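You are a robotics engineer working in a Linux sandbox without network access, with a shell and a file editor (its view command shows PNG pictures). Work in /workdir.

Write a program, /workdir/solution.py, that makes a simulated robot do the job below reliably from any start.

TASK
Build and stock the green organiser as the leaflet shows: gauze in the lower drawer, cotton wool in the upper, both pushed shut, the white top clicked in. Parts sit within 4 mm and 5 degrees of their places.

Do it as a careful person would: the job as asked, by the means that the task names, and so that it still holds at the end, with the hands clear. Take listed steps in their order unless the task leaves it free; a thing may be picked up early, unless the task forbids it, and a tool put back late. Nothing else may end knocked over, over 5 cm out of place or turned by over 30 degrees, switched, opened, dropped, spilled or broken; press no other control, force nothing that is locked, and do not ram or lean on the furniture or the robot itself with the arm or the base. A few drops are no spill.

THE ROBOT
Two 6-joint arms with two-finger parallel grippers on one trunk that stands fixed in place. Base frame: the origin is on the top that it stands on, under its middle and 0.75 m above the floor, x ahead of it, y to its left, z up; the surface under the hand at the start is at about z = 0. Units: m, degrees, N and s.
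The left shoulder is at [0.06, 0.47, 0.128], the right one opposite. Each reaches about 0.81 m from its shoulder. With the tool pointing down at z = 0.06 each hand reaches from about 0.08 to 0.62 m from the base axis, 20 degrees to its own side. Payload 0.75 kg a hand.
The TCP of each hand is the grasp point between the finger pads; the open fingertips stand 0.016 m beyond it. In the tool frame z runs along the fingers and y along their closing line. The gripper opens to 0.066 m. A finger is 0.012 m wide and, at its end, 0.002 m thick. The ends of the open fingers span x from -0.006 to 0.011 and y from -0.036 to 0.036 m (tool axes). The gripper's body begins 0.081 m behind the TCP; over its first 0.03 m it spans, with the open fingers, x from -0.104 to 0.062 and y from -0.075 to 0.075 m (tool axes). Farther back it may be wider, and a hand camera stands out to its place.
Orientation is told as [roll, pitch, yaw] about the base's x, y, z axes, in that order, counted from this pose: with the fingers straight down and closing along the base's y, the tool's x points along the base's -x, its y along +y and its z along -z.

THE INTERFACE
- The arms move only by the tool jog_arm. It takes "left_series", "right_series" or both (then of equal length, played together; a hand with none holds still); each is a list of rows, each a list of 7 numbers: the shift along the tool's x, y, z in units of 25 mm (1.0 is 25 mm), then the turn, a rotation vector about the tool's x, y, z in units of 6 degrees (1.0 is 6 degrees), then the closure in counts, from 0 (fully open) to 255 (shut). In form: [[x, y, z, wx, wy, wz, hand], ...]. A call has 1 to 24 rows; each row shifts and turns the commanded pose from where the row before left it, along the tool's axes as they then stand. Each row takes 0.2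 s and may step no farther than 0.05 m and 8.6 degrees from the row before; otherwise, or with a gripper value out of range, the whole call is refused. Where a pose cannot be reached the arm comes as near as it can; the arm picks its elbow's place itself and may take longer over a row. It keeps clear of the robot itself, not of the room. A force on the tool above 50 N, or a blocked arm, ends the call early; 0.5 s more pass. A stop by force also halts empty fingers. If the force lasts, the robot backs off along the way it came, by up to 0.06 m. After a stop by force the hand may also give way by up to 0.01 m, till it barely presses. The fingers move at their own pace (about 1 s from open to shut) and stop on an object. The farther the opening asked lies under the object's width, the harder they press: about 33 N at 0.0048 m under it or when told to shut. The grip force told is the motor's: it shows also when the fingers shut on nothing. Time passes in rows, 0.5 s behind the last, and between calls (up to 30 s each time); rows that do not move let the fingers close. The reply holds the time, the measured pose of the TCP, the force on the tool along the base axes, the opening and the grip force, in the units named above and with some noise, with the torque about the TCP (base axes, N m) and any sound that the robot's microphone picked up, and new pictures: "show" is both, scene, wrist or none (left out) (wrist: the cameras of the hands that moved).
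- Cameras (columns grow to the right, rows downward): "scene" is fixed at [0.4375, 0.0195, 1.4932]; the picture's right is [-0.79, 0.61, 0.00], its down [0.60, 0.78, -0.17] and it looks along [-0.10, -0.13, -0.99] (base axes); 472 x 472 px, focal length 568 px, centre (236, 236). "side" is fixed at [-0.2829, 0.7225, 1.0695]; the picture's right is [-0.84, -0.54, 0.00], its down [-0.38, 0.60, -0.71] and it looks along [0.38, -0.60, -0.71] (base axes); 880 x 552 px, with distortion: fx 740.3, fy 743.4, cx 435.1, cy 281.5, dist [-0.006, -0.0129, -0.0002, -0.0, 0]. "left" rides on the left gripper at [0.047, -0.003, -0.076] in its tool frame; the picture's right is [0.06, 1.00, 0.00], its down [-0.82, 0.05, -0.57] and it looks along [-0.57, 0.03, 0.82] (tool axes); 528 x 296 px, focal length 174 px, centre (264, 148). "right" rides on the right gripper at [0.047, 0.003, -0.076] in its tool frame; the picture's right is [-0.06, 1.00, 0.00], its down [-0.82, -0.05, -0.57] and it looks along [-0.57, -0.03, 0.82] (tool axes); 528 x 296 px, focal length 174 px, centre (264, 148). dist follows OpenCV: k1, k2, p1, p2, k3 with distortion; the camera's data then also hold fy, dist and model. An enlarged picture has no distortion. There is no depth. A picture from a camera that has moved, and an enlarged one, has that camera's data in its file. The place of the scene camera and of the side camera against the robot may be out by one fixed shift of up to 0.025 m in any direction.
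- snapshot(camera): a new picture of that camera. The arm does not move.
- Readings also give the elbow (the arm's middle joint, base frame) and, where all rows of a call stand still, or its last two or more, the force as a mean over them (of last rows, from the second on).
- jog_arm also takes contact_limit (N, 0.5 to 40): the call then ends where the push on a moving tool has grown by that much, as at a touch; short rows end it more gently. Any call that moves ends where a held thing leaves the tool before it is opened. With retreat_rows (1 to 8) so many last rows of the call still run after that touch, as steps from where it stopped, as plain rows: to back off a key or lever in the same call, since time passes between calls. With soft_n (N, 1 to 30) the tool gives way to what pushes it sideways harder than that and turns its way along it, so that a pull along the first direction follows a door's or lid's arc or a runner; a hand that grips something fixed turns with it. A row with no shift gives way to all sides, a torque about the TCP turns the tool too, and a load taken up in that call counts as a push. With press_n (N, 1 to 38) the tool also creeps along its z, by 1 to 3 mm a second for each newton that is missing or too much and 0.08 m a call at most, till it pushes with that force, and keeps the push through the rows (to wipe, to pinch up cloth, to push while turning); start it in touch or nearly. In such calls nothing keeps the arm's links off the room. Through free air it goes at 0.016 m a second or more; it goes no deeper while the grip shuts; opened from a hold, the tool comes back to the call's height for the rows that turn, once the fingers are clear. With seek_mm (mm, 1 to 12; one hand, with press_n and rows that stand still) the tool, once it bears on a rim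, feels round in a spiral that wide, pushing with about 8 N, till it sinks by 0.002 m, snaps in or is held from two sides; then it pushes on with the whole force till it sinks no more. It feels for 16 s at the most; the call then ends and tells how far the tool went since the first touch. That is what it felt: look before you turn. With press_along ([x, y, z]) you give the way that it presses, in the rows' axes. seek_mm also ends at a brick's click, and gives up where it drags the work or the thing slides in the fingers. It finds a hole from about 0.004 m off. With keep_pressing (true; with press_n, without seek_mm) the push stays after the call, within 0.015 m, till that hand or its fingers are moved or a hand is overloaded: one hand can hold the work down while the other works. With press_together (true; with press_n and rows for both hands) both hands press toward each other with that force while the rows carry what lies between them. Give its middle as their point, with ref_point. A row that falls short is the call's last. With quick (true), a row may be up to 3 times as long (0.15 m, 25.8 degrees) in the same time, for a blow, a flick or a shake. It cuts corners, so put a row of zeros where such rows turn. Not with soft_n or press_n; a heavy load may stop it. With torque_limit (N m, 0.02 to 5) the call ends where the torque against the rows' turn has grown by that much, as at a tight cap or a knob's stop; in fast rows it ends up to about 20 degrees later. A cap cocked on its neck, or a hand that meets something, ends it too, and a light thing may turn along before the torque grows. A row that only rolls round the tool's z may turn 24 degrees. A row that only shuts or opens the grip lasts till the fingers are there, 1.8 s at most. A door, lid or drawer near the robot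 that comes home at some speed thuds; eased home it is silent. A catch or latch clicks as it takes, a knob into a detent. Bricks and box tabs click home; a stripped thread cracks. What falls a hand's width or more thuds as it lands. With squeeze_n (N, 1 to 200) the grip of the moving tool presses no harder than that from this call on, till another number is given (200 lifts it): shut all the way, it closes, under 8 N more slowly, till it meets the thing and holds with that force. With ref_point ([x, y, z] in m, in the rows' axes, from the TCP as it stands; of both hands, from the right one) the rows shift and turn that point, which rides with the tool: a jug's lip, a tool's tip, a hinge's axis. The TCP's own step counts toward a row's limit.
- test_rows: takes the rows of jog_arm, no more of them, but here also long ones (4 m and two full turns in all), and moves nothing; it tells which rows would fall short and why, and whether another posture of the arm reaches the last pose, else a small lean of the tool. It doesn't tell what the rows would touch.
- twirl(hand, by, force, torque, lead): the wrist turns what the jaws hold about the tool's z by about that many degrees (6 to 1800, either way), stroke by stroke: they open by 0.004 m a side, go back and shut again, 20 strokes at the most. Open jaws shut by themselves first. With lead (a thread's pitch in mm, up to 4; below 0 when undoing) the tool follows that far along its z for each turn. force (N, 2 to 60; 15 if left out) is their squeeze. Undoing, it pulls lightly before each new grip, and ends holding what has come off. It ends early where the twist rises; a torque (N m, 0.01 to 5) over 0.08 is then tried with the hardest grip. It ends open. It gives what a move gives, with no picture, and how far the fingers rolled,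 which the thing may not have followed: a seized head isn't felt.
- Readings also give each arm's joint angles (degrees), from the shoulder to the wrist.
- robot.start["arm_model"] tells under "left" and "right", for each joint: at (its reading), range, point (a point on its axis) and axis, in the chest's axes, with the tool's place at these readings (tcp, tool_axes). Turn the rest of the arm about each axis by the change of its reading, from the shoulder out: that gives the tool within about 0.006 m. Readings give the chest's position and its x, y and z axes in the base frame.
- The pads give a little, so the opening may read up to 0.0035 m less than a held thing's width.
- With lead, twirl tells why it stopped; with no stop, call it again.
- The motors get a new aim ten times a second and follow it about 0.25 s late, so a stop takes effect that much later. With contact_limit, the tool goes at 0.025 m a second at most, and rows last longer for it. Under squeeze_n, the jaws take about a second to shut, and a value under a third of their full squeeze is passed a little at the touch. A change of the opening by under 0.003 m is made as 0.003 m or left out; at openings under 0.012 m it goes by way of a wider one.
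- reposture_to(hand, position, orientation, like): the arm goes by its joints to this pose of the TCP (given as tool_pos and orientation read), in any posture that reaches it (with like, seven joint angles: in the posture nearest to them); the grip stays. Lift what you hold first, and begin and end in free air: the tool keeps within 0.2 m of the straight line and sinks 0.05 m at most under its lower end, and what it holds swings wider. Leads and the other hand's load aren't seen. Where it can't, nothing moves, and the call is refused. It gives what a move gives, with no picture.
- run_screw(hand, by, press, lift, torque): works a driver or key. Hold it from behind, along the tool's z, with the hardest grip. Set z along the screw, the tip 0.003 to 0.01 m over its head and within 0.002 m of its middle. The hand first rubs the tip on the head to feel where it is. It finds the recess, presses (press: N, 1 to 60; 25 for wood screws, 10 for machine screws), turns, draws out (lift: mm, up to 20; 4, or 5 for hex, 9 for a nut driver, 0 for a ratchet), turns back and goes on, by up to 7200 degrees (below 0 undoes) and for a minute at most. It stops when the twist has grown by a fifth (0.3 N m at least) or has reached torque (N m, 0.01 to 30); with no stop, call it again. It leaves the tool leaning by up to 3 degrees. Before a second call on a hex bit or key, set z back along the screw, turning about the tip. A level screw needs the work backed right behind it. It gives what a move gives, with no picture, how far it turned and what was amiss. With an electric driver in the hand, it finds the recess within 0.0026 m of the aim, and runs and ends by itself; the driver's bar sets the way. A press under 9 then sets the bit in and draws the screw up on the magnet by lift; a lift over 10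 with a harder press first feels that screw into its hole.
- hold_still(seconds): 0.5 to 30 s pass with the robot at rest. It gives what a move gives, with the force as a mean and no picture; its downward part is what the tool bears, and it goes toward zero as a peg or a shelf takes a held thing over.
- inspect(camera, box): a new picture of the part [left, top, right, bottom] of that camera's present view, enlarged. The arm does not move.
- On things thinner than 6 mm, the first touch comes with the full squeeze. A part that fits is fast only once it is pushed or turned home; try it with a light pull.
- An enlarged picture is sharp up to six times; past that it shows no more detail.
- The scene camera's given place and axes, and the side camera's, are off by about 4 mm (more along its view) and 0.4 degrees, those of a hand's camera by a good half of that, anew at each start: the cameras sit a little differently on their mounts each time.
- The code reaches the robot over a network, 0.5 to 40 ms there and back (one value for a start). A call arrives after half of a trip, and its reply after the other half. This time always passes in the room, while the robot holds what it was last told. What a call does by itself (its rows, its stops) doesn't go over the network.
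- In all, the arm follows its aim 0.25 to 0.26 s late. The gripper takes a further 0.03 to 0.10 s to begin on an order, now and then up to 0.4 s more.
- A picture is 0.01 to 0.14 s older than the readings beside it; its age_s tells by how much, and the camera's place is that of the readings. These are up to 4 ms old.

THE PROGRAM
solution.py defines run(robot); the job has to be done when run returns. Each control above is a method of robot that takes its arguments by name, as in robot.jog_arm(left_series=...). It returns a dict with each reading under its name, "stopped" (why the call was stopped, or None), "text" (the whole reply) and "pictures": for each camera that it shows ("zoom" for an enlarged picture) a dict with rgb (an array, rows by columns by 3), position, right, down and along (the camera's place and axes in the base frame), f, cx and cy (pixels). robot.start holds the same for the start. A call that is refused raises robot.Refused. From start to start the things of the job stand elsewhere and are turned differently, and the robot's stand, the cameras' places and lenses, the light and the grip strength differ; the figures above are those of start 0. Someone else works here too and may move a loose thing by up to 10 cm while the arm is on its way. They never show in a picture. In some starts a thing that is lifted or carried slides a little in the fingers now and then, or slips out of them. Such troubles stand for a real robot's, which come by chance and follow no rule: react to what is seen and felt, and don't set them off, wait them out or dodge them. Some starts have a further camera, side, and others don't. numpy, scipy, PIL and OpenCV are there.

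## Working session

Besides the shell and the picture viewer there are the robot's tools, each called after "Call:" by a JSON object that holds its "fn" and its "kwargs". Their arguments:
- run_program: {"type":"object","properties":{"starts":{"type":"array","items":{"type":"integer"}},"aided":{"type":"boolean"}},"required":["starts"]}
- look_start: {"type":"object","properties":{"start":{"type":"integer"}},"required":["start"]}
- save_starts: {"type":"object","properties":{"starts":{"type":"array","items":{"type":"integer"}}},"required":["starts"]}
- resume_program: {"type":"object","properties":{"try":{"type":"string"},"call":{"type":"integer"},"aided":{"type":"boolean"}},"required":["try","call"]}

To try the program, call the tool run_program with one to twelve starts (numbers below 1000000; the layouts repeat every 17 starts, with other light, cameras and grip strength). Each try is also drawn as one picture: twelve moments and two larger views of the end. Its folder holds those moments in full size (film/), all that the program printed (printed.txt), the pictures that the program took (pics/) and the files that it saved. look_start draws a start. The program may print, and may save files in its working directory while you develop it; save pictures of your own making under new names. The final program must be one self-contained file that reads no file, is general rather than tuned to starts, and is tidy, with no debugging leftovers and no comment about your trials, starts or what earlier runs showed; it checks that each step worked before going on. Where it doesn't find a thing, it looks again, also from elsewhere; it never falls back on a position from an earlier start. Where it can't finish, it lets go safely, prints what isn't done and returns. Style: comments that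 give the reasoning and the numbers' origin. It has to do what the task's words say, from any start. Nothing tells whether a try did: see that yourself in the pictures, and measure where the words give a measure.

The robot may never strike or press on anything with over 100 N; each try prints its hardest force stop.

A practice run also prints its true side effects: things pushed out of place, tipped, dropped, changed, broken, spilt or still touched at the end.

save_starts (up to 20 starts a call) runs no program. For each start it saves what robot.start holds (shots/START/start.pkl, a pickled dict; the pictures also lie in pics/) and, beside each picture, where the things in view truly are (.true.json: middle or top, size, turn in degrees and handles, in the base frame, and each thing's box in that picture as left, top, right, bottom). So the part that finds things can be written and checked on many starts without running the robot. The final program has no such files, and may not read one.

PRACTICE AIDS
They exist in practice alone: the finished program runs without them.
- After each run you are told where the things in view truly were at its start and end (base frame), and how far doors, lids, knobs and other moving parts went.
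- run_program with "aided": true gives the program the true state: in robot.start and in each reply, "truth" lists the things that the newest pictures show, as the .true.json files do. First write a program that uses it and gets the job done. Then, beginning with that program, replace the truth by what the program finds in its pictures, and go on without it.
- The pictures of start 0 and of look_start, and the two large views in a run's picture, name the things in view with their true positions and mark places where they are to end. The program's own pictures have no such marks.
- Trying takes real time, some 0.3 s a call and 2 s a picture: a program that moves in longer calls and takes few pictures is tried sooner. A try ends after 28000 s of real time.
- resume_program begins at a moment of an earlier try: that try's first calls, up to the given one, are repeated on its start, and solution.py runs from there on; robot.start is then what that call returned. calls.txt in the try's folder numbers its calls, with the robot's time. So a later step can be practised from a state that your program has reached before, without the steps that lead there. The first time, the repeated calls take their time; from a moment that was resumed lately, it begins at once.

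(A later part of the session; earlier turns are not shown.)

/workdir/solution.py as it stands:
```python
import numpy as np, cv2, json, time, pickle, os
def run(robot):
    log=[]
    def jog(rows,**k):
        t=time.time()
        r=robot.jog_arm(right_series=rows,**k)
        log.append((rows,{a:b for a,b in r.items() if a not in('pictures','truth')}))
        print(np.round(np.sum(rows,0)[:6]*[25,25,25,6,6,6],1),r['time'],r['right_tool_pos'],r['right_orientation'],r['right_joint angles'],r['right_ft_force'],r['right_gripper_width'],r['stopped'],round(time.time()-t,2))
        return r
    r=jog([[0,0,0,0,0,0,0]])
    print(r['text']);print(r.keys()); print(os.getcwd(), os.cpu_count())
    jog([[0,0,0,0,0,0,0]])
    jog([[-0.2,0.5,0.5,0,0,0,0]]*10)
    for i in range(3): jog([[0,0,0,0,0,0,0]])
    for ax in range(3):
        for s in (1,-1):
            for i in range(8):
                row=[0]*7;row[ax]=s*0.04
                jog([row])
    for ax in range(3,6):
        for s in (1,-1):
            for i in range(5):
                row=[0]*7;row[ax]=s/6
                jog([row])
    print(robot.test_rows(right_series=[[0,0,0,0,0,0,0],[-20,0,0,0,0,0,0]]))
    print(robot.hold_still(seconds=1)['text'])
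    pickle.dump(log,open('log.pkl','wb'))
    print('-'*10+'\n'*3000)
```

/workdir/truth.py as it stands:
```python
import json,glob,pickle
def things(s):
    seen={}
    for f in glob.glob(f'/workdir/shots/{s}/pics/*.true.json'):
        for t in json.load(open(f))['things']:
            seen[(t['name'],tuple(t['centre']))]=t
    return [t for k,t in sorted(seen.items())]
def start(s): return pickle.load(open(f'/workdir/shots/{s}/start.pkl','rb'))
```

```bash
cd /workdir && grep -v '^$' runs/$(ls runs | tail -1)/printed.txt | tr -s ' ' | tr -d ','
```

```text
[0 0 0 0 0 0] 0.8 [0.2851 -0.3056 0.3475] [-0.6 1.0 0.2] [36.1 -10.3 0.0 78.1 0.1 113.4 36.0] [-0.7 -0.3 -1.0] 0.0659 None 0.49
time: 0.8
left_tool_pos: [0.3946 0.4712 0.2026]
left_orientation: [0.0 0.9 0.0]
left_ft_force: [2.4 -1.7 1.8]
left_mean force: [1.84 -0.08 1.17]
left_ft_torque: [0.01 0.07 -0.01]
left_gripper_width: 0.0659
left_grip_force: 0.1
left_joint angles: [-0.2 -3.9 0.0 99.4 0.0 85.4 -0.2]
left_elbow: [0.099 0.4698 0.431]
right_tool_pos: [0.2851 -0.3056 0.3475]
right_orientation: [-0.6 1.0 0.2]
right_ft_force: [-0.7 -0.3 -1.0]
right_mean force: [-0.24 0.26 -1.01]
right_ft_torque: [0.09 -0.24 -0.05]
right_gripper_width: 0.0659
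right_grip_force: 0.0
right_joint angles: [36.1 -10.3 0.0 78.1 0.1 113.4 36.0]
right_elbow: [0.064 -0.4669 0.4339]
right joints allow a turn about the tool's z of: [130.0 -210.0]
chest position: [-0.0 -0.0001 0.1281]
chest axes: [[1.0 0.0 0.0] [0.0 1.0 0.0] [0.0 0.0 1.0]]
dict_keys(['stopped' 'text' 'time' 'left_tool_pos' 'left_orientation' 'left_ft_force' 'left_mean force' 'left_ft_torque' 'left_gripper_width' 'left_grip_force' 'left_joint angles' 'left_elbow' 'right_tool_pos' 'right_orientation' 'right_ft_force' 'right_mean force' 'right_ft_torque' 'right_gripper_width' 'right_grip_force' 'right_joint angles' 'right_elbow' "right joints allow a turn about the tool's z of" 'chest position' 'chest axes' 'pictures'])
/workdir/runs/006_start1 2
[0 0 0 0 0 0] 1.5 [0.2851 -0.3056 0.3475] [-0.6 1.0 0.2] [36.1 -10.3 0.0 78.1 0.1 113.4 36.0] [-0.6 0.0 -1.5] 0.0659 None 0.45
[-50. 125. 125. 0. 0. 0.] 4.0 [0.3309 -0.1849 0.2192] [-1.2 1.4 0.2] [46.4 7.8 0.0 81.9 0.2 92.1 46.1] [-8.0 -8.3 -4.4] 0.0659 None 1.55
[0 0 0 0 0 0] 4.7 [0.3313 -0.1845 0.2187] [-1.2 1.4 0.2] [46.4 7.9 0.0 81.8 0.2 92.1 46.1] [-7.7 -9.4 -4.5] 0.0659 None 0.46
[0 0 0 0 0 0] 5.4 [0.3313 -0.1845 0.2187] [-1.2 1.4 0.2] [46.4 7.9 0.0 81.8 0.2 92.1 46.1] [-7.3 -8.1 -3.5] 0.0659 None 0.46
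[0 0 0 0 0 0] 6.1 [0.3313 -0.1845 0.2187] [-1.2 1.4 0.2] [46.4 7.9 0.0 81.8 0.2 92.1 46.1] [-6.4 -8.2 -4.4] 0.0659 None 0.59
[1. 0. 0. 0. 0. 0.] 6.8 [0.3312 -0.1838 0.2189] [-1.1 1.3 0.2] [46.4 7.9 0.0 81.8 0.2 92.1 46.2] [-7.6 -9.0 -4.3] 0.0659 None 0.48
[1. 0. 0. 0. 0. 0.] 7.5 [0.3308 -0.1834 0.2189] [-1.1 1.3 0.2] [46.5 7.9 0.0 81.8 0.2 92.1 46.3] [-2.7 -3.2 -1.5] 0.0659 None 0.44
[1. 0. 0. 0. 0. 0.] 8.3 [0.3311 -0.1832 0.2192] [-1.0 1.2 0.2] [46.5 7.9 0.0 81.8 0.2 92.0 46.3] [1.4 1.2 1.9] 0.0659 None 0.43
[1. 0. 0. 0. 0. 0.] 9.0 [0.3307 -0.1827 0.2192] [-1.0 1.2 0.2] [46.6 7.9 0.0 81.8 0.2 91.9 46.4] [3.1 1.2 2.3] 0.0659 None 0.45
[1. 0. 0. 0. 0. 0.] 9.7 [0.3295 -0.1817 0.2192] [-1.0 1.2 0.2] [46.8 7.9 0.0 81.8 0.2 91.9 46.6] [4.5 4.2 4.7] 0.0659 None 0.44
[1. 0. 0. 0. 0. 0.] 10.4 [0.329 -0.1813 0.2192] [-1.0 1.2 0.1] [46.9 7.9 0.0 81.8 0.2 91.9 46.7] [5.0 3.4 3.6] 0.0659 None 0.46
[1. 0. 0. 0. 0. 0.] 11.1 [0.3278 -0.1816 0.2168] [-1.2 1.4 0.1] [47.0 7.9 0.0 82.2 0.2 91.8 46.8] [7.7 7.9 5.2] 0.0659 None 0.47
[1. 0. 0. 0. 0. 0.] 11.8 [0.3276 -0.1815 0.2167] [-1.2 1.4 0.1] [47.0 7.9 0.0 82.2 0.2 91.8 46.9] [6.9 6.9 3.5] 0.0659 None 0.64
[-1. 0. 0. 0. 0. 0.] 12.5 [0.3273 -0.1809 0.2166] [-1.2 1.4 0.1] [47.1 7.9 0.0 82.2 0.2 91.8 46.9] [6.0 7.2 2.7] 0.0659 None 0.46
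[-1. 0. 0. 0. 0. 0.] 13.2 [0.3273 -0.1809 0.2166] [-1.2 1.4 0.1] [47.1 7.9 0.0 82.2 0.2 91.8 46.9] [3.0 2.8 0.6] 0.0659 None 0.49
[-1. 0. 0. 0. 0. 0.] 14.0 [0.3273 -0.1809 0.2166] [-1.2 1.4 0.1] [47.1 7.9 0.0 82.2 0.2 91.8 46.9] [-0.2 -0.8 -1.4] 0.0659 None 0.46
[-1. 0. 0. 0. 0. 0.] 14.7 [0.3279 -0.1817 0.2166] [-1.2 1.4 0.1] [47.0 7.9 0.0 82.2 0.2 91.8 46.8] [-3.1 -2.7 -3.2] 0.0659 None 0.45
[-1. 0. 0. 0. 0. 0.] 15.4 [0.3289 -0.1818 0.2178] [-1.1 1.3 0.1] [46.9 7.9 0.0 82.1 0.2 91.8 46.7] [-6.8 -7.1 -5.5] 0.0659 None 0.45
[-1. 0. 0. 0. 0. 0.] 16.1 [0.33 -0.182 0.2183] [-1.0 1.2 0.1] [46.7 7.9 0.0 81.9 0.2 91.8 46.6] [-6.5 -7.7 -6.1] 0.0659 None 0.46
[-1. 0. 0. 0. 0. 0.] 16.8 [0.331 -0.1824 0.2189] [-0.9 1.1 0.1] [46.6 7.9 0.0 81.8 0.2 91.8 46.4] [-7.7 -8.2 -5.3] 0.0659 None 0.46
[-1. 0. 0. 0. 0. 0.] 17.5 [0.3317 -0.1823 0.2194] [-0.9 1.1 0.2] [46.5 8.0 0.0 81.6 0.2 91.9 46.3] [-8.1 -8.5 -5.6] 0.0659 None 0.58
[0. 1. 0. 0. 0. 0.] 18.2 [0.3321 -0.1823 0.2189] [-1.0 1.2 0.1] [46.5 8.1 0.0 81.5 0.2 91.9 46.3] [-8.1 -8.4 -5.0] 0.0659 None 0.49
[0. 1. 0. 0. 0. 0.] 19.0 [0.3324 -0.1822 0.2191] [-0.9 1.2 0.1] [46.5 8.2 0.0 81.4 0.2 91.9 46.3] [-7.9 -8.5 -4.9] 0.0659 None 0.47
[0. 1. 0. 0. 0. 0.] 19.7 [0.3327 -0.1811 0.2193] [-0.9 1.1 0.2] [46.6 8.3 0.0 81.1 0.2 92.0 46.3] [-7.7 -8.9 -5.8] 0.0659 None 0.47
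[0. 1. 0. 0. 0. 0.] 20.4 [0.3331 -0.1798 0.2191] [-0.9 1.1 0.2] [46.6 8.6 0.0 80.9 0.2 92.0 46.4] [-7.7 -9.3 -5.7] 0.0659 None 0.48
[0. 1. 0. 0. 0. 0.] 21.1 [0.3331 -0.1798 0.2191] [-0.9 1.1 0.2] [46.6 8.6 0.0 80.9 0.2 92.0 46.4] [-8.1 -9.3 -5.6] 0.0659 None 0.49
[0. 1. 0. 0. 0. 0.] 21.8 [0.3327 -0.178 0.2198] [-0.9 1.1 0.2] [46.8 8.7 0.0 80.5 0.2 92.1 46.6] [-6.0 -6.4 -4.2] 0.0659 None 0.5
[0. 1. 0. 0. 0. 0.] 22.5 [0.333 -0.1776 0.2195] [-0.9 1.1 0.1] [46.9 8.8 0.0 80.4 0.2 92.1 46.7] [-7.0 -7.2 -5.1] 0.0659 None 0.52
[0. 1. 0. 0. 0. 0.] 23.2 [0.3331 -0.176 0.2191] [-0.9 1.1 0.1] [47.0 9.1 0.0 80.2 0.2 92.1 46.8] [-7.1 -8.5 -5.4] 0.0659 None 0.58
[ 0. -1. 0. 0. 0. 0.] 23.9 [0.3331 -0.1759 0.2191] [-0.9 1.1 0.1] [47.0 9.1 0.0 80.2 0.2 92.1 46.8] [-4.6 -4.5 -2.8] 0.0659 None 0.46
[ 0. -1. 0. 0. 0. 0.] 24.7 [0.3331 -0.1759 0.2191] [-0.9 1.1 0.1] [47.0 9.1 0.0 80.2 0.2 92.1 46.8] [-2.1 -0.9 -0.3] 0.0659 None 0.49
[ 0. -1. 0. 0. 0. 0.] 25.4 [0.3331 -0.1759 0.2191] [-0.9 1.1 0.1] [47.0 9.1 0.0 80.2 0.2 92.1 46.8] [1.9 1.2 0.8] 0.0659 None 0.49
[ 0. -1. 0. 0. 0. 0.] 26.1 [0.3331 -0.1759 0.2191] [-0.9 1.1 0.1] [47.0 9.1 0.0 80.2 0.2 92.1 46.8] [3.9 4.2 3.9] 0.0659 None 0.49
[ 0. -1. 0. 0. 0. 0.] 26.8 [0.3334 -0.1769 0.2185] [-1.0 1.2 0.1] [46.9 9.1 0.0 80.3 0.2 92.2 46.7] [5.4 6.7 5.1] 0.0659 None 0.49
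[ 0. -1. 0. 0. 0. 0.] 27.5 [0.3341 -0.1778 0.2179] [-1.0 1.2 0.1] [46.8 9.1 0.0 80.4 0.2 92.2 46.6] [6.3 6.9 4.1] 0.0659 None 0.45
[ 0. -1. 0. 0. 0. 0.] 28.2 [0.3336 -0.1785 0.2171] [-1.2 1.4 0.1] [46.7 9.1 0.0 80.6 0.2 92.2 46.5] [8.1 8.6 4.6] 0.0659 None 0.52
[ 0. -1. 0. 0. 0. 0.] 28.9 [0.3337 -0.1798 0.2157] [-1.3 1.5 0.1] [46.6 9.1 0.0 80.8 0.2 92.1 46.4] [9.6 10.7 4.4] 0.0659 None 0.6
[0. 0. 1. 0. 0. 0.] 29.7 [0.3339 -0.1802 0.2148] [-1.4 1.6 0.1] [46.5 9.1 0.0 81.0 0.2 92.0 46.3] [8.6 9.8 5.0] 0.0659 None 0.46
[0. 0. 1. 0. 0. 0.] 30.4 [0.3341 -0.1801 0.2141] [-1.4 1.6 0.1] [46.5 9.1 0.0 81.1 0.2 91.9 46.3] [9.2 9.3 5.0] 0.0659 None 0.47
[0. 0. 1. 0. 0. 0.] 31.1 [0.334 -0.1804 0.2126] [-1.4 1.6 0.1] [46.5 9.1 0.0 81.4 0.2 91.7 46.3] [8.4 9.9 4.0] 0.0659 None 0.48
[0. 0. 1. 0. 0. 0.] 31.8 [0.334 -0.1804 0.2116] [-1.4 1.6 0.1] [46.5 9.1 0.0 81.6 0.2 91.4 46.3] [9.9 9.3 3.8] 0.0659 None 0.5
[0. 0. 1. 0. 0. 0.] 32.5 [0.334 -0.1806 0.2101] [-1.4 1.6 0.1] [46.5 9.1 0.0 81.9 0.2 91.2 46.3] [10.3 10.5 4.8] 0.0659 None 0.45
[0. 0. 1. 0. 0. 0.] 33.2 [0.3344 -0.1805 0.2101] [-1.4 1.6 0.1] [46.4 9.1 0.0 81.9 0.2 91.1 46.2] [8.2 10.6 5.1] 0.0659 None 0.45
[0. 0. 1. 0. 0. 0.] 33.9 [0.3341 -0.1804 0.2087] [-1.4 1.6 0.1] [46.4 9.1 0.0 82.2 0.2 90.9 46.2] [10.1 10.3 3.9] 0.0659 None 0.45
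[0. 0. 1. 0. 0. 0.] 34.6 [0.334 -0.1806 0.207] [-1.4 1.6 0.1] [46.4 9.1 0.0 82.5 0.2 90.6 46.2] [10.6 10.8 4.0] 0.0659 None 0.6
[ 0. 0. -1. 0. 0. 0.] 35.4 [0.334 -0.1806 0.207] [-1.4 1.6 0.1] [46.4 9.1 0.0 82.5 0.2 90.6 46.2] [5.7 6.2 0.4] 0.0659 None 0.45
[ 0. 0. -1. 0. 0. 0.] 36.1 [0.3337 -0.1809 0.207] [-1.5 1.7 0.1] [46.4 9.1 0.0 82.5 0.2 90.7 46.2] [1.3 1.2 -4.1] 0.0659 None 0.47
[ 0. 0. -1. 0. 0. 0.] 36.8 [0.3334 -0.1815 0.2069] [-1.6 1.8 0.1] [46.4 9.1 0.0 82.5 0.2 90.9 46.2] [1.0 0.8 -5.6] 0.0659 None 0.46
[ 0. 0. -1. 0. 0. 0.] 37.5 [0.333 -0.1819 0.207] [-1.7 1.9 0.1] [46.4 9.1 0.0 82.5 0.2 91.0 46.2] [1.2 1.5 -5.7] 0.0659 None 0.45
[ 0. 0. -1. 0. 0. 0.] 38.2 [0.333 -0.1819 0.207] [-1.7 1.9 0.1] [46.4 9.1 0.0 82.5 0.2 91.0 46.2] [0.2 2.2 -5.8] 0.0659 None 0.46
[ 0. 0. -1. 0. 0. 0.] 38.9 [0.3333 -0.1816 0.2094] [-1.7 1.9 0.1] [46.4 9.1 0.0 82.0 0.2 91.4 46.2] [0.0 -0.4 -6.1] 0.0659 None 0.46
[ 0. 0. -1. 0. 0. 0.] 39.6 [0.3333 -0.1815 0.2096] [-1.7 1.9 0.1] [46.4 9.1 0.0 82.0 0.2 91.5 46.2] [-1.1 -0.4 -6.5] 0.0659 None 0.46
[ 0. 0. -1. 0. 0. 0.] 40.4 [0.3327 -0.182 0.2102] [-1.8 2.0 0.1] [46.4 9.1 0.0 81.9 0.2 91.8 46.2] [0.5 1.6 -6.6] 0.0659 None 0.73
[0. 0. 0. 1. 0. 0.] 41.1 [0.3335 -0.183 0.2147] [-2.2 1.7 0.1] [46.5 9.1 0.0 81.0 -0.3 92.7 46.3] [-3.6 -4.3 -5.7] 0.0659 None 0.51
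[0. 0. 0. 1. 0. 0.] 41.8 [0.3318 -0.1822 0.2178] [-2.9 1.2 0.2] [47.2 9.1 0.0 80.5 -1.1 93.4 46.9] [-7.0 -7.4 -6.2] 0.0659 None 0.51
[0. 0. 0. 1. 0. 0.] 42.5 [0.3315 -0.1829 0.2198] [-3.5 0.9 0.2] [47.5 9.1 0.0 80.1 -1.7 94.0 47.1] [-6.9 -9.0 -5.7] 0.0659 None 0.51
[0. 0. 0. 1. 0. 0.] 43.2 [0.3319 -0.1834 0.2192] [-4.5 1.2 0.3] [47.6 9.8 0.0 79.3 -2.2 95.1 47.1] [-7.8 -9.2 -5.1] 0.0659 None 0.51
[0. 0. 0. 1. 0. 0.] 43.9 [0.3316 -0.1827 0.2188] [-5.6 1.0 0.3] [48.1 10.2 0.0 78.8 -3.0 95.8 47.5] [-8.4 -10.5 -6.3] 0.0659 None 0.53
[ 0. 0. 0. -1. 0. 0.] 44.6 [0.3319 -0.1816 0.2196] [-5.1 1.3 0.3] [47.9 10.3 0.0 78.6 -2.5 95.7 47.3] [-3.6 -2.1 -1.1] 0.0659 None 0.51
[ 0. 0. 0. -1. 0. 0.] 45.4 [0.333 -0.1799 0.2186] [-4.4 1.0 0.3] [47.8 10.3 0.0 78.7 -2.2 95.0 47.3] [5.8 8.2 4.7] 0.0659 None 0.53
[ 0. 0. 0. -1. 0. 0.] 46.1 [0.3339 -0.1795 0.2142] [-3.8 1.3 0.3] [47.5 10.2 0.0 79.6 -1.6 93.8 47.1] [10.6 12.6 4.5] 0.0659 None 0.7
[ 0. 0. 0. -1. 0. 0.] 46.8 [0.334 -0.1796 0.2143] [-2.5 1.6 0.3] [46.9 9.8 0.0 80.1 -0.5 93.0 46.5] [10.2 11.9 4.4] 0.0659 None 0.53
[ 0. 0. 0. -1. 0. 0.] 47.5 [0.3336 -0.1794 0.2145] [-1.8 1.3 0.4] [46.9 9.3 0.0 80.8 -0.2 92.2 46.4] [10.7 11.1 4.1] 0.0659 None 0.52
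[0. 0. 0. 0. 1. 0.] 48.2 [0.333 -0.1807 0.2143] [-1.4 2.4 0.2] [46.3 9.3 0.0 80.9 0.8 92.6 46.0] [0.6 0.0 -3.6] 0.0659 None 0.54
[0. 0. 0. 0. 1. 0.] 48.9 [0.3318 -0.1815 0.2157] [-1.5 3.0 0.2] [46.1 9.3 0.0 80.6 1.1 93.3 45.9] [-5.2 -4.7 -5.8] 0.0659 None 0.51
[0. 0. 0. 0. 1. 0.] 49.6 [0.3316 -0.1823 0.219] [-0.8 3.9 0.3] [45.5 9.3 0.0 79.9 2.2 94.1 45.3] [-8.2 -8.4 -5.4] 0.0659 None 0.54
[0. 0. 0. 0. 1. 0.] 50.3 [0.3306 -0.1819 0.2189] [-1.0 4.7 0.3] [45.4 9.7 0.0 79.5 2.7 94.9 45.1] [-8.2 -8.6 -6.1] 0.0659 None 0.52
[0. 0. 0. 0. 1. 0.] 51.0 [0.3314 -0.1821 0.2196] [-1.0 5.8 0.3] [45.0 10.3 0.0 78.6 3.4 95.9 44.8] [-8.6 -7.8 -5.8] 0.0659 None 0.51
[ 0. 0. 0. 0. -1. 0.] 51.8 [0.3335 -0.1825 0.2199] [-1.0 5.5 0.2] [44.9 10.4 0.0 78.5 3.2 95.8 44.7] [0.1 -0.2 1.1] 0.0659 None 0.7
[ 0. 0. 0. 0. -1. 0.] 52.5 [0.3342 -0.1806 0.2165] [-0.9 4.7 0.3] [45.2 10.4 0.0 79.1 2.7 94.6 45.0] [9.8 8.5 4.3] 0.0659 None 0.52
[ 0. 0. 0. 0. -1. 0.] 53.2 [0.334 -0.1802 0.2147] [-1.3 3.8 0.3] [45.7 10.1 0.0 79.7 1.8 93.8 45.4] [10.3 10.3 4.9] 0.0659 None 0.52
[ 0. 0. 0. 0. -1. 0.] 53.9 [0.3341 -0.1799 0.215] [-1.3 2.7 0.3] [46.1 9.6 0.0 80.3 1.0 92.9 45.7] [10.2 11.0 5.0] 0.0659 None 0.51
[ 0. 0. 0. 0. -1. 0.] 54.6 [0.3344 -0.1802 0.215] [-1.4 2.0 0.4] [46.3 9.4 0.0 80.6 0.5 92.4 45.9] [10.7 10.2 4.6] 0.0659 None 0.47
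[0. 0. 0. 0. 0. 1.] 55.3 [0.3349 -0.1805 0.215] [-1.5 1.8 -0.6] [46.3 9.4 0.0 80.6 0.3 92.4 46.9] [10.5 10.1 4.9] 0.0659 None 0.48
[0. 0. 0. 0. 0. 1.] 56.1 [0.3352 -0.1802 0.2151] [-1.4 1.5 -1.7] [46.4 9.2 0.0 80.8 0.2 92.1 48.0] [10.4 9.9 3.8] 0.0659 None 0.48
[0. 0. 0. 0. 0. 1.] 56.8 [0.3344 -0.1806 0.2152] [-1.5 1.4 -2.7] [46.5 9.1 0.0 81.0 0.0 92.1 49.1] [10.2 10.3 5.0] 0.0659 None 0.6
[0. 0. 0. 0. 0. 1.] 57.7 [0.334 -0.1802 0.2151] [-1.4 1.5 -3.7] [46.5 9.1 0.0 81.0 0.2 92.1 50.1] [7.9 7.7 2.1] 0.0659 None 0.59
[0. 0. 0. 0. 0. 1.] 58.4 [0.334 -0.1807 0.2151] [-1.6 1.4 -4.7] [46.5 9.1 0.0 81.0 0.1 92.2 51.1] [2.2 1.5 -2.9] 0.0659 None 0.46
[ 0. 0. 0. 0. 0. -1.] 59.1 [0.3346 -0.1801 0.2152] [-1.4 1.3 -4.3] [46.5 9.0 0.0 81.0 0.1 91.9 50.7] [7.8 8.3 1.6] 0.0659 None 0.5
[ 0. 0. 0. 0. 0. -1.] 59.9 [0.3341 -0.1807 0.2153] [-1.6 1.5 -3.3] [46.5 9.1 0.0 81.0 0.1 92.1 49.7] [5.3 6.1 1.0] 0.0659 None 0.54
[ 0. 0. 0. 0. 0. -1.] 60.6 [0.3344 -0.1806 0.2142] [-1.5 1.4 -2.1] [46.5 9.0 0.0 81.2 0.1 91.9 48.5] [5.3 5.9 0.5] 0.0659 None 0.48
[ 0. 0. 0. 0. 0. -1.] 61.4 [0.3334 -0.1812 0.2142] [-1.6 1.6 -1.2] [46.5 9.0 0.0 81.2 0.1 92.2 47.6] [5.6 5.5 0.3] 0.0659 None 0.48
[ 0. 0. 0. 0. 0. -1.] 62.1 [0.3338 -0.1808 0.2145] [-1.3 1.4 -0.1] [46.5 8.9 0.0 81.3 0.1 91.8 46.5] [3.9 3.9 -0.8] 0.0659 None 0.61
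{'stopped': None 'text': 'right hand would fall short: row 2 (row 2: the arm is stretched; short by 0.331 m and 0.0 degrees; no clear posture reaches the last pose from here)' 'right hand would fall short': 'row 2 (row 2: the arm is stretched; short by 0.331 m and 0.0 degrees; no clear posture reaches the last pose from here)' 'pictures': {}}
time: 63.6
left_tool_pos: [0.3946 0.4712 0.2026]
left_orientation: [0.0 0.9 0.0]
left_ft_force: [2.1 0.2 1.2]
left_mean force: [2.35 0.04 1.24]
left_ft_torque: [-0.04 0.12 0.01]
left_gripper_width: 0.0659
left_grip_force: 0.0
left_joint angles: [-0.2 -3.9 0.0 99.4 0.0 85.4 -0.2]
left_elbow: [0.099 0.4698 0.431]
right_tool_pos: [0.3336 -0.181 0.2145]
right_orientation: [-1.4 1.5 -0.1]
right_ft_force: [2.1 1.2 -2.8]
right_mean force: [1.9 1.96 -2.67]
right_ft_torque: [0.18 -0.2 0.02]
right_gripper_width: 0.0659
right_grip_force: 0.0
right_joint angles: [46.5 8.9 0.0 81.3 0.1 91.8 46.5]
right_elbow: [0.1319 -0.3941 0.4149]
chest position: [-0.0 -0.0001 0.1281]
chest axes: [[1.0 0.0 0.0] [0.0 1.0 0.0] [0.0 0.0 1.0]]
----------
```

```bash
cd /workdir && mkdir -p src && cat > kin0.py <<'EOF'
import numpy as np, cv2
def rot(v): return cv2.Rodrigues(np.asarray(v,float))[0]
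def rotvec(R): 
    from scipy.spatial.transform import Rotation
    return Rotation.from_matrix(R).as_rotvec()
DOWN=np.diag([-1.,1,-1])
def rpy(o):
    r,p,y=np.radians(o);return rot([0,0,y])@rot([0,p,0])@rot([r,0,0])@DOWN
IDX=[0,1,3,4,5,6]
class Kin:
    def __init__(s,m):
        s.q0=np.radians(m['at'])[IDX];s.P=np.array(m['point'])[IDX]+[0,0,0.128];s.A=np.array(m['axis'])[IDX]
        s.A/=np.linalg.norm(s.A,axis=1)[:,None]
        s.T0=np.eye(4);U,_,V=np.linalg.svd(np.array(m['tool_axes']).T);s.T0[:3,:3]=U@V;s.T0[:3,3]=np.array(m['tcp'])+[0,0,0.128]
    def fk(s,q):
        T=np.eye(4);A=[];P=[]
        for i in range(6):
            A.append(T[:3,:3]@s.A[i]);P.append(T[:3,:3]@s.P[i]+T[:3,3])
            E=np.eye(4);E[:3,:3]=rot(s.A[i]*(q[i]-s.q0[i]));E[:3,3]=s.P[i]-E[:3,:3]@s.P[i];T=T@E
        T=T@s.T0;A=np.array(A);P=np.array(P)
        return T,np.vstack([np.cross(A,T[:3,3]-P).T,A.T])
    def ik(s,G,q):
        q=q.copy()
        for i in range(30):
            T,J=s.fk(q);e=np.r_[G[:3,3]-T[:3,3],rotvec(G[:3,:3]@T[:3,:3].T)]
            q+=np.linalg.solve(J,e)
            if np.abs(e).max()<1e-8:break
        return q
EOF
cat > an1.py <<'EOF'
from kin0 import *
from truth import *
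np.set_printoptions(precision=2,suppress=True,linewidth=200)
st=start(1);K=Kin(st['arm_model']['right'])
log=pickle.load(open('runs/006_start1/log.pkl','rb'))
C=np.eye(4);C[:3,:3]=rpy(st['right_orientation']);C[:3,3]=st['right_tool_pos']
q=K.q0.copy()
print(K.fk(np.zeros(6))[0])
for rows,r in log[1:]:
    for row in rows:
        D=np.eye(4);D[:3,3]=np.array(row[:3])*.025;D[:3,:3]=rot(np.radians(np.array(row[3:6])*6));C=C@D
    q=K.ik(C,q)
    qm=np.radians(r['right_joint angles'])[IDX]
    T,J=K.fk(qm)
    tau=-J.T@np.r_[r['right_ft_force'],r['right_ft_torque']]
    print(np.degrees(q-qm),tau,(T[:3,3]-r['right_tool_pos'])*1000)
EOF
python3 an1.py | awk 'NR<56 || NR>74'
```

```text
[[ 1.   -0.   -0.    0.12]
 [ 0.    1.    0.   -0.47]
 [ 0.   -0.    1.    0.93]
 [ 0.    0.    0.    1.  ]]
[-0.05  0.03 -0.03  0.04  0.   -0.15] [-0.03 -0.07 -0.21  0.03  0.15 -0.07] [-0.18  0.   -0.  ]
[ 0.05  0.18 -0.48  0.14 -0.33  0.1 ] [-0.03 -0.96 -3.85  0.07 -2.55 -0.01] [-0.01  0.35 -0.09]
[ 0.05  0.08 -0.38  0.14 -0.33  0.1 ] [ 0.35 -0.96 -4.01  0.25 -2.68 -0.  ] [-0.07  0.31  0.24]
[ 0.05  0.08 -0.38  0.14 -0.33  0.1 ] [ 0.09 -0.68 -3.48  0.16 -2.45  0.02] [-0.07  0.31  0.24]
[ 0.05  0.08 -0.38  0.14 -0.33  0.1 ] [ 0.36 -1.09 -3.64  0.28 -2.34  0.03] [-0.07  0.31  0.24]
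[ 0.15 -0.06 -0.2   0.14 -0.38  0.1 ] [ 0.23 -0.75 -3.71  0.19 -2.44  0.04] [ 0.03 -0.39  0.04]
[ 0.15 -0.2  -0.02  0.14 -0.42  0.1 ] [ 0.09 -0.37 -1.43  0.13 -0.98 -0.  ] [-0.07 -0.31  0.04]
[ 0.26 -0.33  0.15  0.14 -0.36  0.21] [0.06 0.3  0.64 0.11 0.08 0.02] [-0.13 -0.26 -0.27]
[ 0.26 -0.47  0.33  0.15 -0.3   0.21] [0.55 0.33 0.97 0.42 0.29 0.02] [ 0.01 -0.04 -0.28]
[ 0.17 -0.6   0.51  0.15 -0.35  0.12] [0.14 1.   2.31 0.19 0.91 0.02] [ 0.21 -0.09 -0.28]
[ 0.17 -0.74  0.68  0.15 -0.39  0.12] [0.51 0.83 2.18 0.37 1.11 0.02] [ 0.21 -0.02 -0.28]
[ 0.18 -0.88  0.46  0.15 -0.33  0.13] [0.08 0.76 3.43 0.14 1.86 0.02] [ 0.19 -0.02  0.06]
[ 0.28 -1.01  0.63  0.15 -0.37  0.13] [ 0.14  0.26  2.73  0.15  1.67 -0.  ] [ 0.39 -0.12  0.16]
[ 0.08 -0.88  0.46  0.15 -0.33  0.03] [-0.21  0.12  2.55 -0.02  1.73  0.02] [ 0.19 -0.25  0.26]
[-0.03 -0.74  0.28  0.15 -0.29 -0.08] [ 0.13 -0.17  0.96  0.16  0.77 -0.01] [ 0.19 -0.25  0.26]
[-0.13 -0.6   0.11  0.15 -0.25 -0.18] [ 0.18 -0.46 -0.53  0.17 -0.11 -0.02] [ 0.19 -0.25  0.26]
[-0.14 -0.47 -0.07  0.15 -0.2  -0.19] [-0.14 -0.8  -1.66  0.01 -0.7  -0.03] [0.09 0.08 0.26]
[-0.14 -0.33 -0.15  0.14 -0.16 -0.19] [-0.03 -1.04 -3.33  0.07 -1.68 -0.02] [-0.17 -0.03 -0.43]
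[-0.05 -0.2  -0.12  0.14 -0.12 -0.2 ] [ 0.2  -1.22 -3.51  0.21 -1.7   0.01] [ 0.21 -0.26  0.09]
[-0.05 -0.06 -0.2   0.14 -0.08 -0.1 ] [ 0.02 -0.76 -3.48  0.11 -1.91 -0.01] [-0.05 -0.08  0.01]
[-0.05 -0.02 -0.18  0.14 -0.13 -0.1 ] [ 0.01 -0.9  -3.73  0.11 -2.07 -0.03] [ 0.1  -0.29 -0.14]
[ 0.04  0.02 -0.27  0.14 -0.09 -0.  ] [-0.03 -0.69 -3.56  0.08 -2.08 -0.01] [0.05 0.07 0.18]
[ 0.14  0.07 -0.37  0.14 -0.04  0.09] [ 0.02 -0.67 -3.52  0.12 -2.08  0.02] [ 0.09  0.34 -0.2 ]
[ 0.14  0.11 -0.26  0.14 -0.09  0.19] [ 0.18 -0.9  -3.69  0.19 -1.99  0.02] [-0.13  0.32  0.46]
[ 0.24 -0.04 -0.25  0.15 -0.05  0.19] [ 0.28 -0.96 -3.83  0.25 -2.15  0.03] [ 0.27 -0.13 -0.39]
[ 0.34  0.1  -0.44  0.15  0.    0.29] [ 0.2  -0.87 -3.83  0.2  -2.19 -0.01] [ 0.27 -0.13 -0.39]
[ 0.23  0.15 -0.24  0.15 -0.05  0.19] [-0.03 -0.82 -2.9   0.13 -1.68  0.03] [ 0.46 -0.12  0.28]
[ 0.23  0.19 -0.34  0.15 -0.    0.18] [-0.11 -0.91 -3.26  0.03 -1.77  0.03] [-0.    0.33  0.4 ]
[ 0.23  0.04 -0.33  0.15  0.05  0.18] [ 0.21 -0.85 -3.45  0.23 -1.87  0.03] [ 0.18  0.05 -0.27]
[ 0.13 -0.11 -0.14  0.15 -0.    0.08] [-0.11 -0.41 -1.96  0.07 -1.14 -0.01] [ 0.18 -0.05 -0.27]
[ 0.03 -0.25  0.06  0.15 -0.05 -0.01] [-0.37  0.13 -0.44 -0.06 -0.36 -0.  ] [ 0.18 -0.05 -0.27]
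[-0.06 -0.4   0.26  0.15 -0.1  -0.11] [ 0.23  0.05  0.59  0.21  0.36 -0.  ] [ 0.18 -0.05 -0.27]
[-0.16 -0.54  0.45  0.15 -0.15 -0.21] [-0.    0.94  2.17  0.05  1.02 -0.  ] [ 0.18 -0.05 -0.27]
[-0.16 -0.69  0.54  0.14 -0.29 -0.21] [-0.21  1.1   3.02 -0.03  1.52 -0.04] [-0.08 -0.03 -0.17]
[-0.16 -0.83  0.63  0.14 -0.34 -0.21] [-0.06  0.66  2.91  0.09  1.7   0.01] [-0.51  0.14 -0.09]
[-0.16 -0.98  0.63  0.14 -0.39 -0.2 ] [ 0.02  0.62  3.52  0.1   2.16 -0.01] [ 0.03 -0.14 -0.31]
[-0.15 -1.12  0.62  0.14 -0.33 -0.2 ] [-0.12  0.18  3.84 -0.02  2.53 -0.02] [0.2  0.43 0.05]
[-0.05 -1.13  0.61  0.14 -0.43 -0.1 ] [-0.17  0.54  3.75  0.01  2.24 -0.03] [ 0.27  0.1  -0.08]
[-0.05 -1.13  0.71  0.14 -0.52 -0.1 ] [ 0.14  0.57  3.79  0.13  2.28 -0.02] [0.07 0.   0.09]
[-0.05 -1.14  0.61  0.14 -0.51 -0.1 ] [-0.26  0.18  3.48 -0.06  2.24 -0.02] [-0.08  0.04  0.04]
[-0.05 -1.14  0.61  0.14 -0.4  -0.11] [ 0.35  0.11  3.6   0.24  2.41 -0.03] [ 0.15  0.29 -0.02]
[-0.05 -1.14  0.5   0.14 -0.4  -0.11] [ 0.11  0.4   4.11  0.11  2.59 -0.  ] [-0.1   0.22 -0.08]
[ 0.05 -1.15  0.69  0.14 -0.49 -0.01] [-0.51  0.64  3.92 -0.14  2.32 -0.04] [ 0.24 -0.11 -0.09]
[ 0.05 -1.15  0.59  0.14 -0.48 -0.01] [0.08 0.07 3.79 0.12 2.52 0.01] [ 0.28 -0.48 -0.25]
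[ 0.05 -1.15  0.48  0.14 -0.37 -0.01] [ 0.11  0.09  4.01  0.14  2.68 -0.01] [ 0.35 -0.31 -0.12]
[ 0.05 -1.15  0.29  0.14 -0.18 -0.01] [-0.05 -0.41  1.96  0.07  1.77 -0.  ] [ 0.35 -0.31 -0.12]
[ 0.05 -1.15  0.09  0.14 -0.09 -0.01] [ 0.04 -1.48 -0.54  0.12  0.67  0.01] [ 0.41 -0.26 -0.11]
[ 0.05 -1.14 -0.1   0.14 -0.1  -0.01] [ 0.06 -2.   -1.04  0.16  0.62  0.01] [ 0.23 -0.17  0.02]
[ 0.05 -1.14 -0.29  0.14 -0.   -0.01] [-0.04 -2.13 -0.97  0.06  0.72 -0.02] [ 0.39 -0.02 -0.06]
[ 0.05 -1.14 -0.49  0.14  0.19 -0.  ] [-0.53 -2.15 -1.03 -0.16  0.69 -0.01] [ 0.39 -0.02 -0.06]
[ 0.05 -1.13 -0.19  0.14 -0.02 -0.  ] [ 0.07 -2.1  -1.53  0.15  0.3   0.04] [ 0.38 -0.02  0.14]
[ 0.03 -1.15  0.46 -0.05 -0.34  0.15] [ 0.17  0.43  4.04 -0.13  2.58 -0.01] [ 0.04 -0.03  0.04]
[-0.01 -1.14  0.49  0.05 -0.29  0.17] [-0.07  0.41  4.15 -0.19  2.66  0.01] [ 0.12 -0.14 -0.04]
[ 0.15 -1.42  0.82 -0.16 -0.63  0.3 ] [ 0.27  0.26  3.99 -0.02  2.62  0.03] [ 0.34  0.2  -0.27]
[ 0.15 -1.42  0.82  0.04 -0.63  0.3 ] [ 0.23  0.44  4.08 -0.    2.61  0.03] [ 0.34  0.01 -0.28]
[ 0.05 -1.22  0.62  0.14 -0.34  0.2 ] [0.25 0.35 4.06 0.01 2.92 0.05] [-0.18 -0.01 -0.05]
[-0.05 -1.12  0.42  0.34 -0.34  0.1 ] [ 0.14  0.44  4.06 -0.05  2.55 -0.02] [ 0.04 -0.23 -0.47]
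[-0.05 -1.12  0.42  0.14 -0.34  0.1 ] [ 0.15 -0.31  2.63  0.    2.    0.03] [-0.07 -0.15 -0.37]
[-0.05 -1.12  0.42  0.24 -0.44  0.1 ] [ 0.21 -1.08 -0.03  0.14  0.84  0.02] [-0.06 -0.15 -0.36]
[-0.05 -1.02  0.42  0.24 -0.14 -0.5 ] [ 0.   -0.34  2.76 -0.01  2.28 -0.02] [-0.04 -0.1   0.2 ]
[-0.05 -1.12  0.42  0.24 -0.34 -0.5 ] [-0.16 -0.46  1.75 -0.06  1.45  0.02] [ 0.08  0.11 -0.57]
[-0.05 -1.02  0.22  0.24 -0.14 -0.3 ] [-0.04 -0.34  1.88 -0.04  1.72 -0.04] [-0.32 -0.1   0.18]
[-0.05 -1.02  0.22  0.24 -0.43 -0.4 ] [ 0.1  -0.73  1.49  0.09  1.39  0.01] [-0.04 -0.26  0.22]
[-0.05 -0.92  0.12  0.24 -0.03 -0.3 ] [ 0.09 -0.58  1.08  0.05  1.32 -0.03] [ 0.17 -0.01  0.05]
```

```bash
cd /workdir && cat > src/a_geometry.py <<'EOF'
import math

import cv2
import numpy as np
from scipy import ndimage
from scipy.optimize import least_squares
from scipy.spatial.transform import Rotation

MM = 0.001
DEG = math.pi / 180
EX, EY, EZ = np.eye(3)


# --------------------------------------------------------------------------------------
# Poses (4 x 4 matrices)
# --------------------------------------------------------------------------------------

def rot(vector):
    return cv2.Rodrigues(np.asarray(vector, float))[0]


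def rotvec(matrix):
    return Rotation.from_matrix(matrix[..., :3, :3]).as_rotvec()


def pose(place=(0, 0, 0), axes=None):
    T = np.eye(4)
    T[:3, 3] = place
    if axes is not None:
        T[:3, :3] = axes
    return T


def shift(x=0.0, y=0.0, z=0.0):
    return pose((x, y, z))


def turn(axis, angle):
    return pose(axes=rot(np.asarray(axis) * angle))


def inverse(T):
    return pose(-T[:3, :3].T @ T[:3, 3], T[:3, :3].T)


def apply(T, points):
    return np.asarray(points, float) @ T[:3, :3].T + T[:3, 3]


def small(step):
    """The pose of six numbers: a shift and a rotation vector."""
    return pose(step[:3], rot(step[3:6]))


def numbers(T):
    return np.r_[T[:3, 3], rotvec(T)]


def gap(A, B):
    """Distance and angle between two poses."""
    step = numbers(inverse(A) @ B)
    return norm(step[:3]), norm(step[3:])


def between(A, B, part):
    return A @ small(numbers(inverse(A) @ B) * part)


def norm(vector):
    return float(np.linalg.norm(vector))


def unit(vectors):
    vectors = np.asarray(vectors, float)
    return vectors / (np.linalg.norm(vectors, axis=-1, keepdims=True) + 1e-12)


def yaw_of(T):
    return math.atan2(T[1, 0], T[0, 0])


def wrap(angle, period=2 * math.pi):
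    return (angle + period / 2) % period - period / 2


def level(x, y, z, yaw):
    return pose((x, y, z), rot(EZ * yaw))


# The tool's pose at orientation [0, 0, 0]: fingers down, closing along y.
DOWN = pose(axes=np.diag([-1.0, 1.0, -1.0]))
EOF
cat > exp_lib.py <<'EOF'
import pickle, time
JOINTS=[0,1,3,4,5,6]
class Kin:
    def __init__(s,m):
        s.q0=np.radians(m['at'])[JOINTS];s.P=np.array(m['point'])[JOINTS]+[0,0,0.128];s.A=unit(np.array(m['axis'])[JOINTS])
        U,_,V=np.linalg.svd(np.array(m['tool_axes']).T);s.T0=pose(np.array(m['tcp'])+[0,0,0.128],U@V)
    def fk(s,q):
        T=np.eye(4);A=[];P=[]
        for i in range(6):
            A.append(T[:3,:3]@s.A[i]);P.append(apply(T,s.P[i]))
            R=rot(s.A[i]*(q[i]-s.q0[i]));T=T@pose(s.P[i]-R@s.P[i],R)
        T=T@s.T0;A=np.array(A);P=np.array(P)
        return T,np.vstack([np.cross(A,T[:3,3]-P).T,A.T])
    def ik(s,G,q):
        q=q.copy()
        for i in range(60):
            T,J=s.fk(q);e=np.r_[G[:3,3]-T[:3,3],rotvec(G[:3,:3]@T[:3,:3].T)]
            d=np.linalg.solve(J.T@J+1e-6*np.eye(6),J.T@e);q+=d*min(1,0.3/(np.abs(d).max()+1e-12))
            if np.abs(e).max()<1e-7:break
        return q
LOG=[]
class A:
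    def __init__(s,robot,n):
        s.robot=robot;s.n=n;s.k=Kin(robot.start['arm_model'][n]);s.r=robot.start;s.cmd=s.read();s.g=0
    def read(s):
        r,p,y=np.radians(s.r[s.n+'_orientation'])
        return pose(s.r[s.n+'_tool_pos'],rot(EZ*y)@rot(EY*p)@rot(EX*r))@DOWN
    def go(s,G,step=0.03,ang=7,**k):
        d,a=gap(s.cmd,G);n=max(1,int(np.ceil(max(d/step,a/DEG/ang))))
        P=[between(s.cmd,G,(i+1)/n) for i in range(n)]
        for i in range(0,n,24):
            rows=[]
            for T in P[i:i+24]:
                v=numbers(inverse(s.cmd)@T);rows.append([*map(float,v[:3]/0.025),*map(float,v[3:]/DEG/6),s.g]);s.cmd=T
            s.r=s.robot.jog_arm(**{s.n+'_series':rows},**k)
            LOG.append(dict(kind='move',arm=s.n,cmd=s.cmd.copy(),r={a:b for a,b in s.r.items() if a!='text'}))
            if s.r['stopped']: print('STOP',s.r['stopped']);s.cmd=s.read();break
        return s.r
    def look(s,name,zoom=(),cam=None):
        cam=cam or s.n
        r=s.robot.snapshot(camera=cam);ps=[r['pictures'][cam]]
        for b in zoom: ps.append(s.robot.inspect(camera=cam,box=list(b))['pictures']['zoom'])
        LOG.append(dict(kind='look',name=name,arm=s.n,cam=cam,cmd=s.cmd.copy(),pics=ps,r={a:b for a,b in s.r.items() if a not in('text','pictures')},truth=r.get('truth')))
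        for i,p in enumerate(ps): cv2.imwrite(f'{name}_{i}.png',p['rgb'][:,:,::-1])
def proj(p,X):
    d=np.asarray(X)-p['position'];z=d@p['along']
    return np.array([p['cx']+p['f']*(d@p['right'])/z,p['cy']+p['f']*(d@p['down'])/z]),z
def fixed(robot,cam,X,size,name,arm=None):
    p=robot.start['pictures'][cam]
    uv,d=proj(p,X);h=size/2*p['f']/d
    r=robot.inspect(camera=cam,box=[int(uv[0]-h),int(uv[1]-h),int(uv[0]+h),int(uv[1]+h)])
    p=r['pictures']['zoom'];cv2.imwrite(name+'.png',p['rgb'][:,:,::-1])
    LOG.append(dict(kind='look',name=name,cam=cam,pics=[p],truth=r.get('truth'),r=arm and {a:b for a,b in arm.r.items() if a not in('text','pictures')}))
def P(x,y,z,yaw=0,pitch=0,roll=0):
    return pose((x,y,z),rot(EZ*yaw*DEG)@rot(EY*pitch*DEG)@rot(EX*roll*DEG))@DOWN
def done():
    pickle.dump(LOG,open('log.pkl','wb'));print('\n'*3000)
EOF
cat > e.py <<'EOF'
def run(robot):
    R=A(robot,'right');L=A(robot,'left')
    Z=[(132,0,396,148)]
    R.go(P(.33,-.3,.22,0,15));R.look('d0',Z)
    R.go(P(.27,-.33,.15,0,0));R.look('d1',Z)
    R.go(P(.45,-.38,.13,0,10));R.look('t0',Z)
    R.go(P(.3,-.25,.17,45,0));R.go(P(.29,-.33,.14,60,-5));R.look('d2',Z)
    R.go(P(.39,-.13,.19,90,0));R.look('s0',Z)
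    R.go(P(.39,-.13,.15,90,-15));R.look('s1',Z)
    R.go(P(.40,-.08,.22,0,0));R.look('s2',Z)
    R.go(P(.41,-.11,.16,0,0));R.look('s3',Z)
    fixed(robot,'side',[.41,-.11,.24],.28,'g0',R)
    R.go(P(.2,-.2,.25,45,0));R.go(P(.2,-.12,.22,90,-90))
    fixed(robot,'scene',[.2,-.2,.22],.3,'g1',R);fixed(robot,'scene',[.2,-.16,.22],.16,'g2',R)
    R.go(P(.2,-.12,.22,90,-90)@turn(EZ,90*DEG))
    fixed(robot,'scene',[.2,-.2,.22],.3,'g3',R);fixed(robot,'scene',[.2,-.16,.22],.16,'g4',R)
    R.go(P(.2,-.12,.22,90,-90));R.go(P(.12,-.25,.25,70,0))
    R.g=255;R.go(R.cmd);R.look('closed',Z)
    for cam in('scene','side'):
        fixed(robot,cam,[.387,-.067,.05],.30,cam+'_s')
        fixed(robot,cam,[.387,0.01,.05],.2,cam+'_sl');fixed(robot,cam,[.387,-0.12,.05],.2,cam+'_sr')
    fixed(robot,'scene',[.43,-.4,.02],.2,'scene_t');fixed(robot,'scene',[.4,-.5,.39],.6,'scene_shelf');fixed(robot,'side',[.4,-.5,.39],.5,'side_shelf')
    L.go(P(.3,.24,.15,0,0));L.look('w0',Z)
    L.go(P(.24,.24,.08,-20,-25));L.look('w1',Z)
    L.go(P(.35,.15,.2,-45,0))
    L.go(P(.39,.0,.19,-90,0));L.look('s4',Z)
    L.go(P(.39,-.1,.16,-90,-15));L.look('s5',Z)
    L.go(P(.39,.02,.18,0,0));L.look('s6',Z)
    L.go(P(.28,.02,.14,0,-15));L.look('s7',Z)
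    L.go(P(.27,.02,.11,-20,-40));L.look('s8',Z)
    L.go(P(.3,.1,.2,-45,0));L.go(P(.37,.0,.18,-170,-10));L.look('s9',Z)
    L.go(P(.35,.2,.2,-45,0));L.look('arm',cam='side');L.look('arm2',cam='scene')
    done()
EOF
cat src/a_geometry.py exp_lib.py e.py > solution.py
```

```text
(no output)
```

Call:
{"fn": "run_program", "kwargs": {"starts": [1]}}

```text
start 1: the program crashed; ended at 30 s after 46 calls; force stops 0; side effects: none; picture: runs/007_start1/film.png
truly, at the start (base frame, m): green organiser shell middle [0.387, -0.067, 0.049], turned -89.0 degrees; tall long divider middle [0.326, -0.334, 0.04], turned -90.0 degrees; low long divider middle [0.271, -0.334, 0.029], turned -90.0 degrees; tall short divider middle [0.216, -0.402, 0.037], turned -90.0 degrees; low short divider middle [0.215, -0.264, 0.027], turned -90.0 degrees; low short divider middle [0.216, -0.333, 0.027], turned -90.0 degrees; surgical spirit bottle middle [0.277, -0.481, 0.055], turned 156.0 degrees; green drawer middle [0.268, 0.237, 0.027], turned -91.0 degrees; green drawer middle [0.2, 0.066, 0.025], turned 13.0 degrees; gauze pack middle [0.514, 0.144, 0.017], turned -59.0 degrees; folded cotton wool middle [0.446, 0.326, 0.017], turned 2.0 degrees; organiser top middle [0.434, -0.397, 0.015], turned -160.0 degrees; binder clip middle [0.277, -0.483, 0.396], turned -9.0 degrees; binder clip jaw middle [0.276, -0.49, 0.404], turned to -0.0 degrees (shut 0.0, open 40.0); white plastic pouch middle [0.314, 0.447, 0.005]; muscle gel tube middle [0.338, -0.565, 0.443], turned -179.0 degrees
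truly, at the end (base frame, m): green organiser shell middle [0.387, -0.067, 0.049], turned -89.0 degrees; tall long divider middle [0.326, -0.334, 0.04], turned -90.0 degrees; low long divider middle [0.271, -0.334, 0.029], turned -90.0 degrees; tall short divider middle [0.216, -0.402, 0.037], turned -90.0 degrees; low short divider middle [0.215, -0.264, 0.027], turned -90.0 degrees; low short divider middle [0.216, -0.333, 0.027], turned -90.0 degrees; surgical spirit bottle middle [0.277, -0.481, 0.055], turned 156.0 degrees; green drawer middle [0.268, 0.237, 0.027], turned -91.0 degrees; green drawer middle [0.2, 0.066, 0.025], turned 13.0 degrees; gauze pack middle [0.514, 0.144, 0.017], turned -59.0 degrees; folded cotton wool middle [0.446, 0.326, 0.017], turned 2.0 degrees; organiser top middle [0.434, -0.397, 0.015], turned -160.0 degrees; white plastic pouch middle [0.314, 0.447, 0.005]; divider board middle [0.331, -0.334, 0.009], turned -90.0 degrees; drawer board middle [0.364, 0.2, 0.003], turned -91.0 degrees; binder clip middle [0.277, -0.483, 0.396], turned -9.0 degrees
truly, parts that move: binder clip jaw turns from 0 (shut) to 40 (open) degrees: -0 at the start, -0 to -0 on the way, -0 at the end; upper organiser drawer slides from 0 (shut) to 121 (open) mm: -0 at the start, -0 to -0 on the way, -0 at the end
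STOP stopped in row 7 (right hand): the arm was blocked (forearm on something outside); the commanded pose is now the measured one
STOP stopped in row 8 (right hand): the arm was blocked (upper arm on something outside); the commanded pose is now the measured one
STOP stopped in row 5 (right hand): the arm was blocked (upper arm on something outside); the commanded pose is now the measured one
Traceback (most recent call last):
  File "solution.py", line 170, in run
    fixed(robot,'scene',[.43,-.4,.02],.2,'scene_t');fixed(robot,'scene',[.4,-.5,.39],.6,'scene_shelf');fixed(robot,'side',[.4,-.5,.39],.5,'side_shelf')
                                                    ~~~~~^^^^^^^^^^^^^^^^^^^^^^^^^^^^^^^^^^^^^^^^^^^^^
  File "solution.py", line 142, in fixed
    r=robot.inspect(camera=cam,box=[int(uv[0]-h),int(uv[1]-h),int(uv[0]+h),int(uv[1]+h)])
Refused: 556 is not a number from 0 to 472
```

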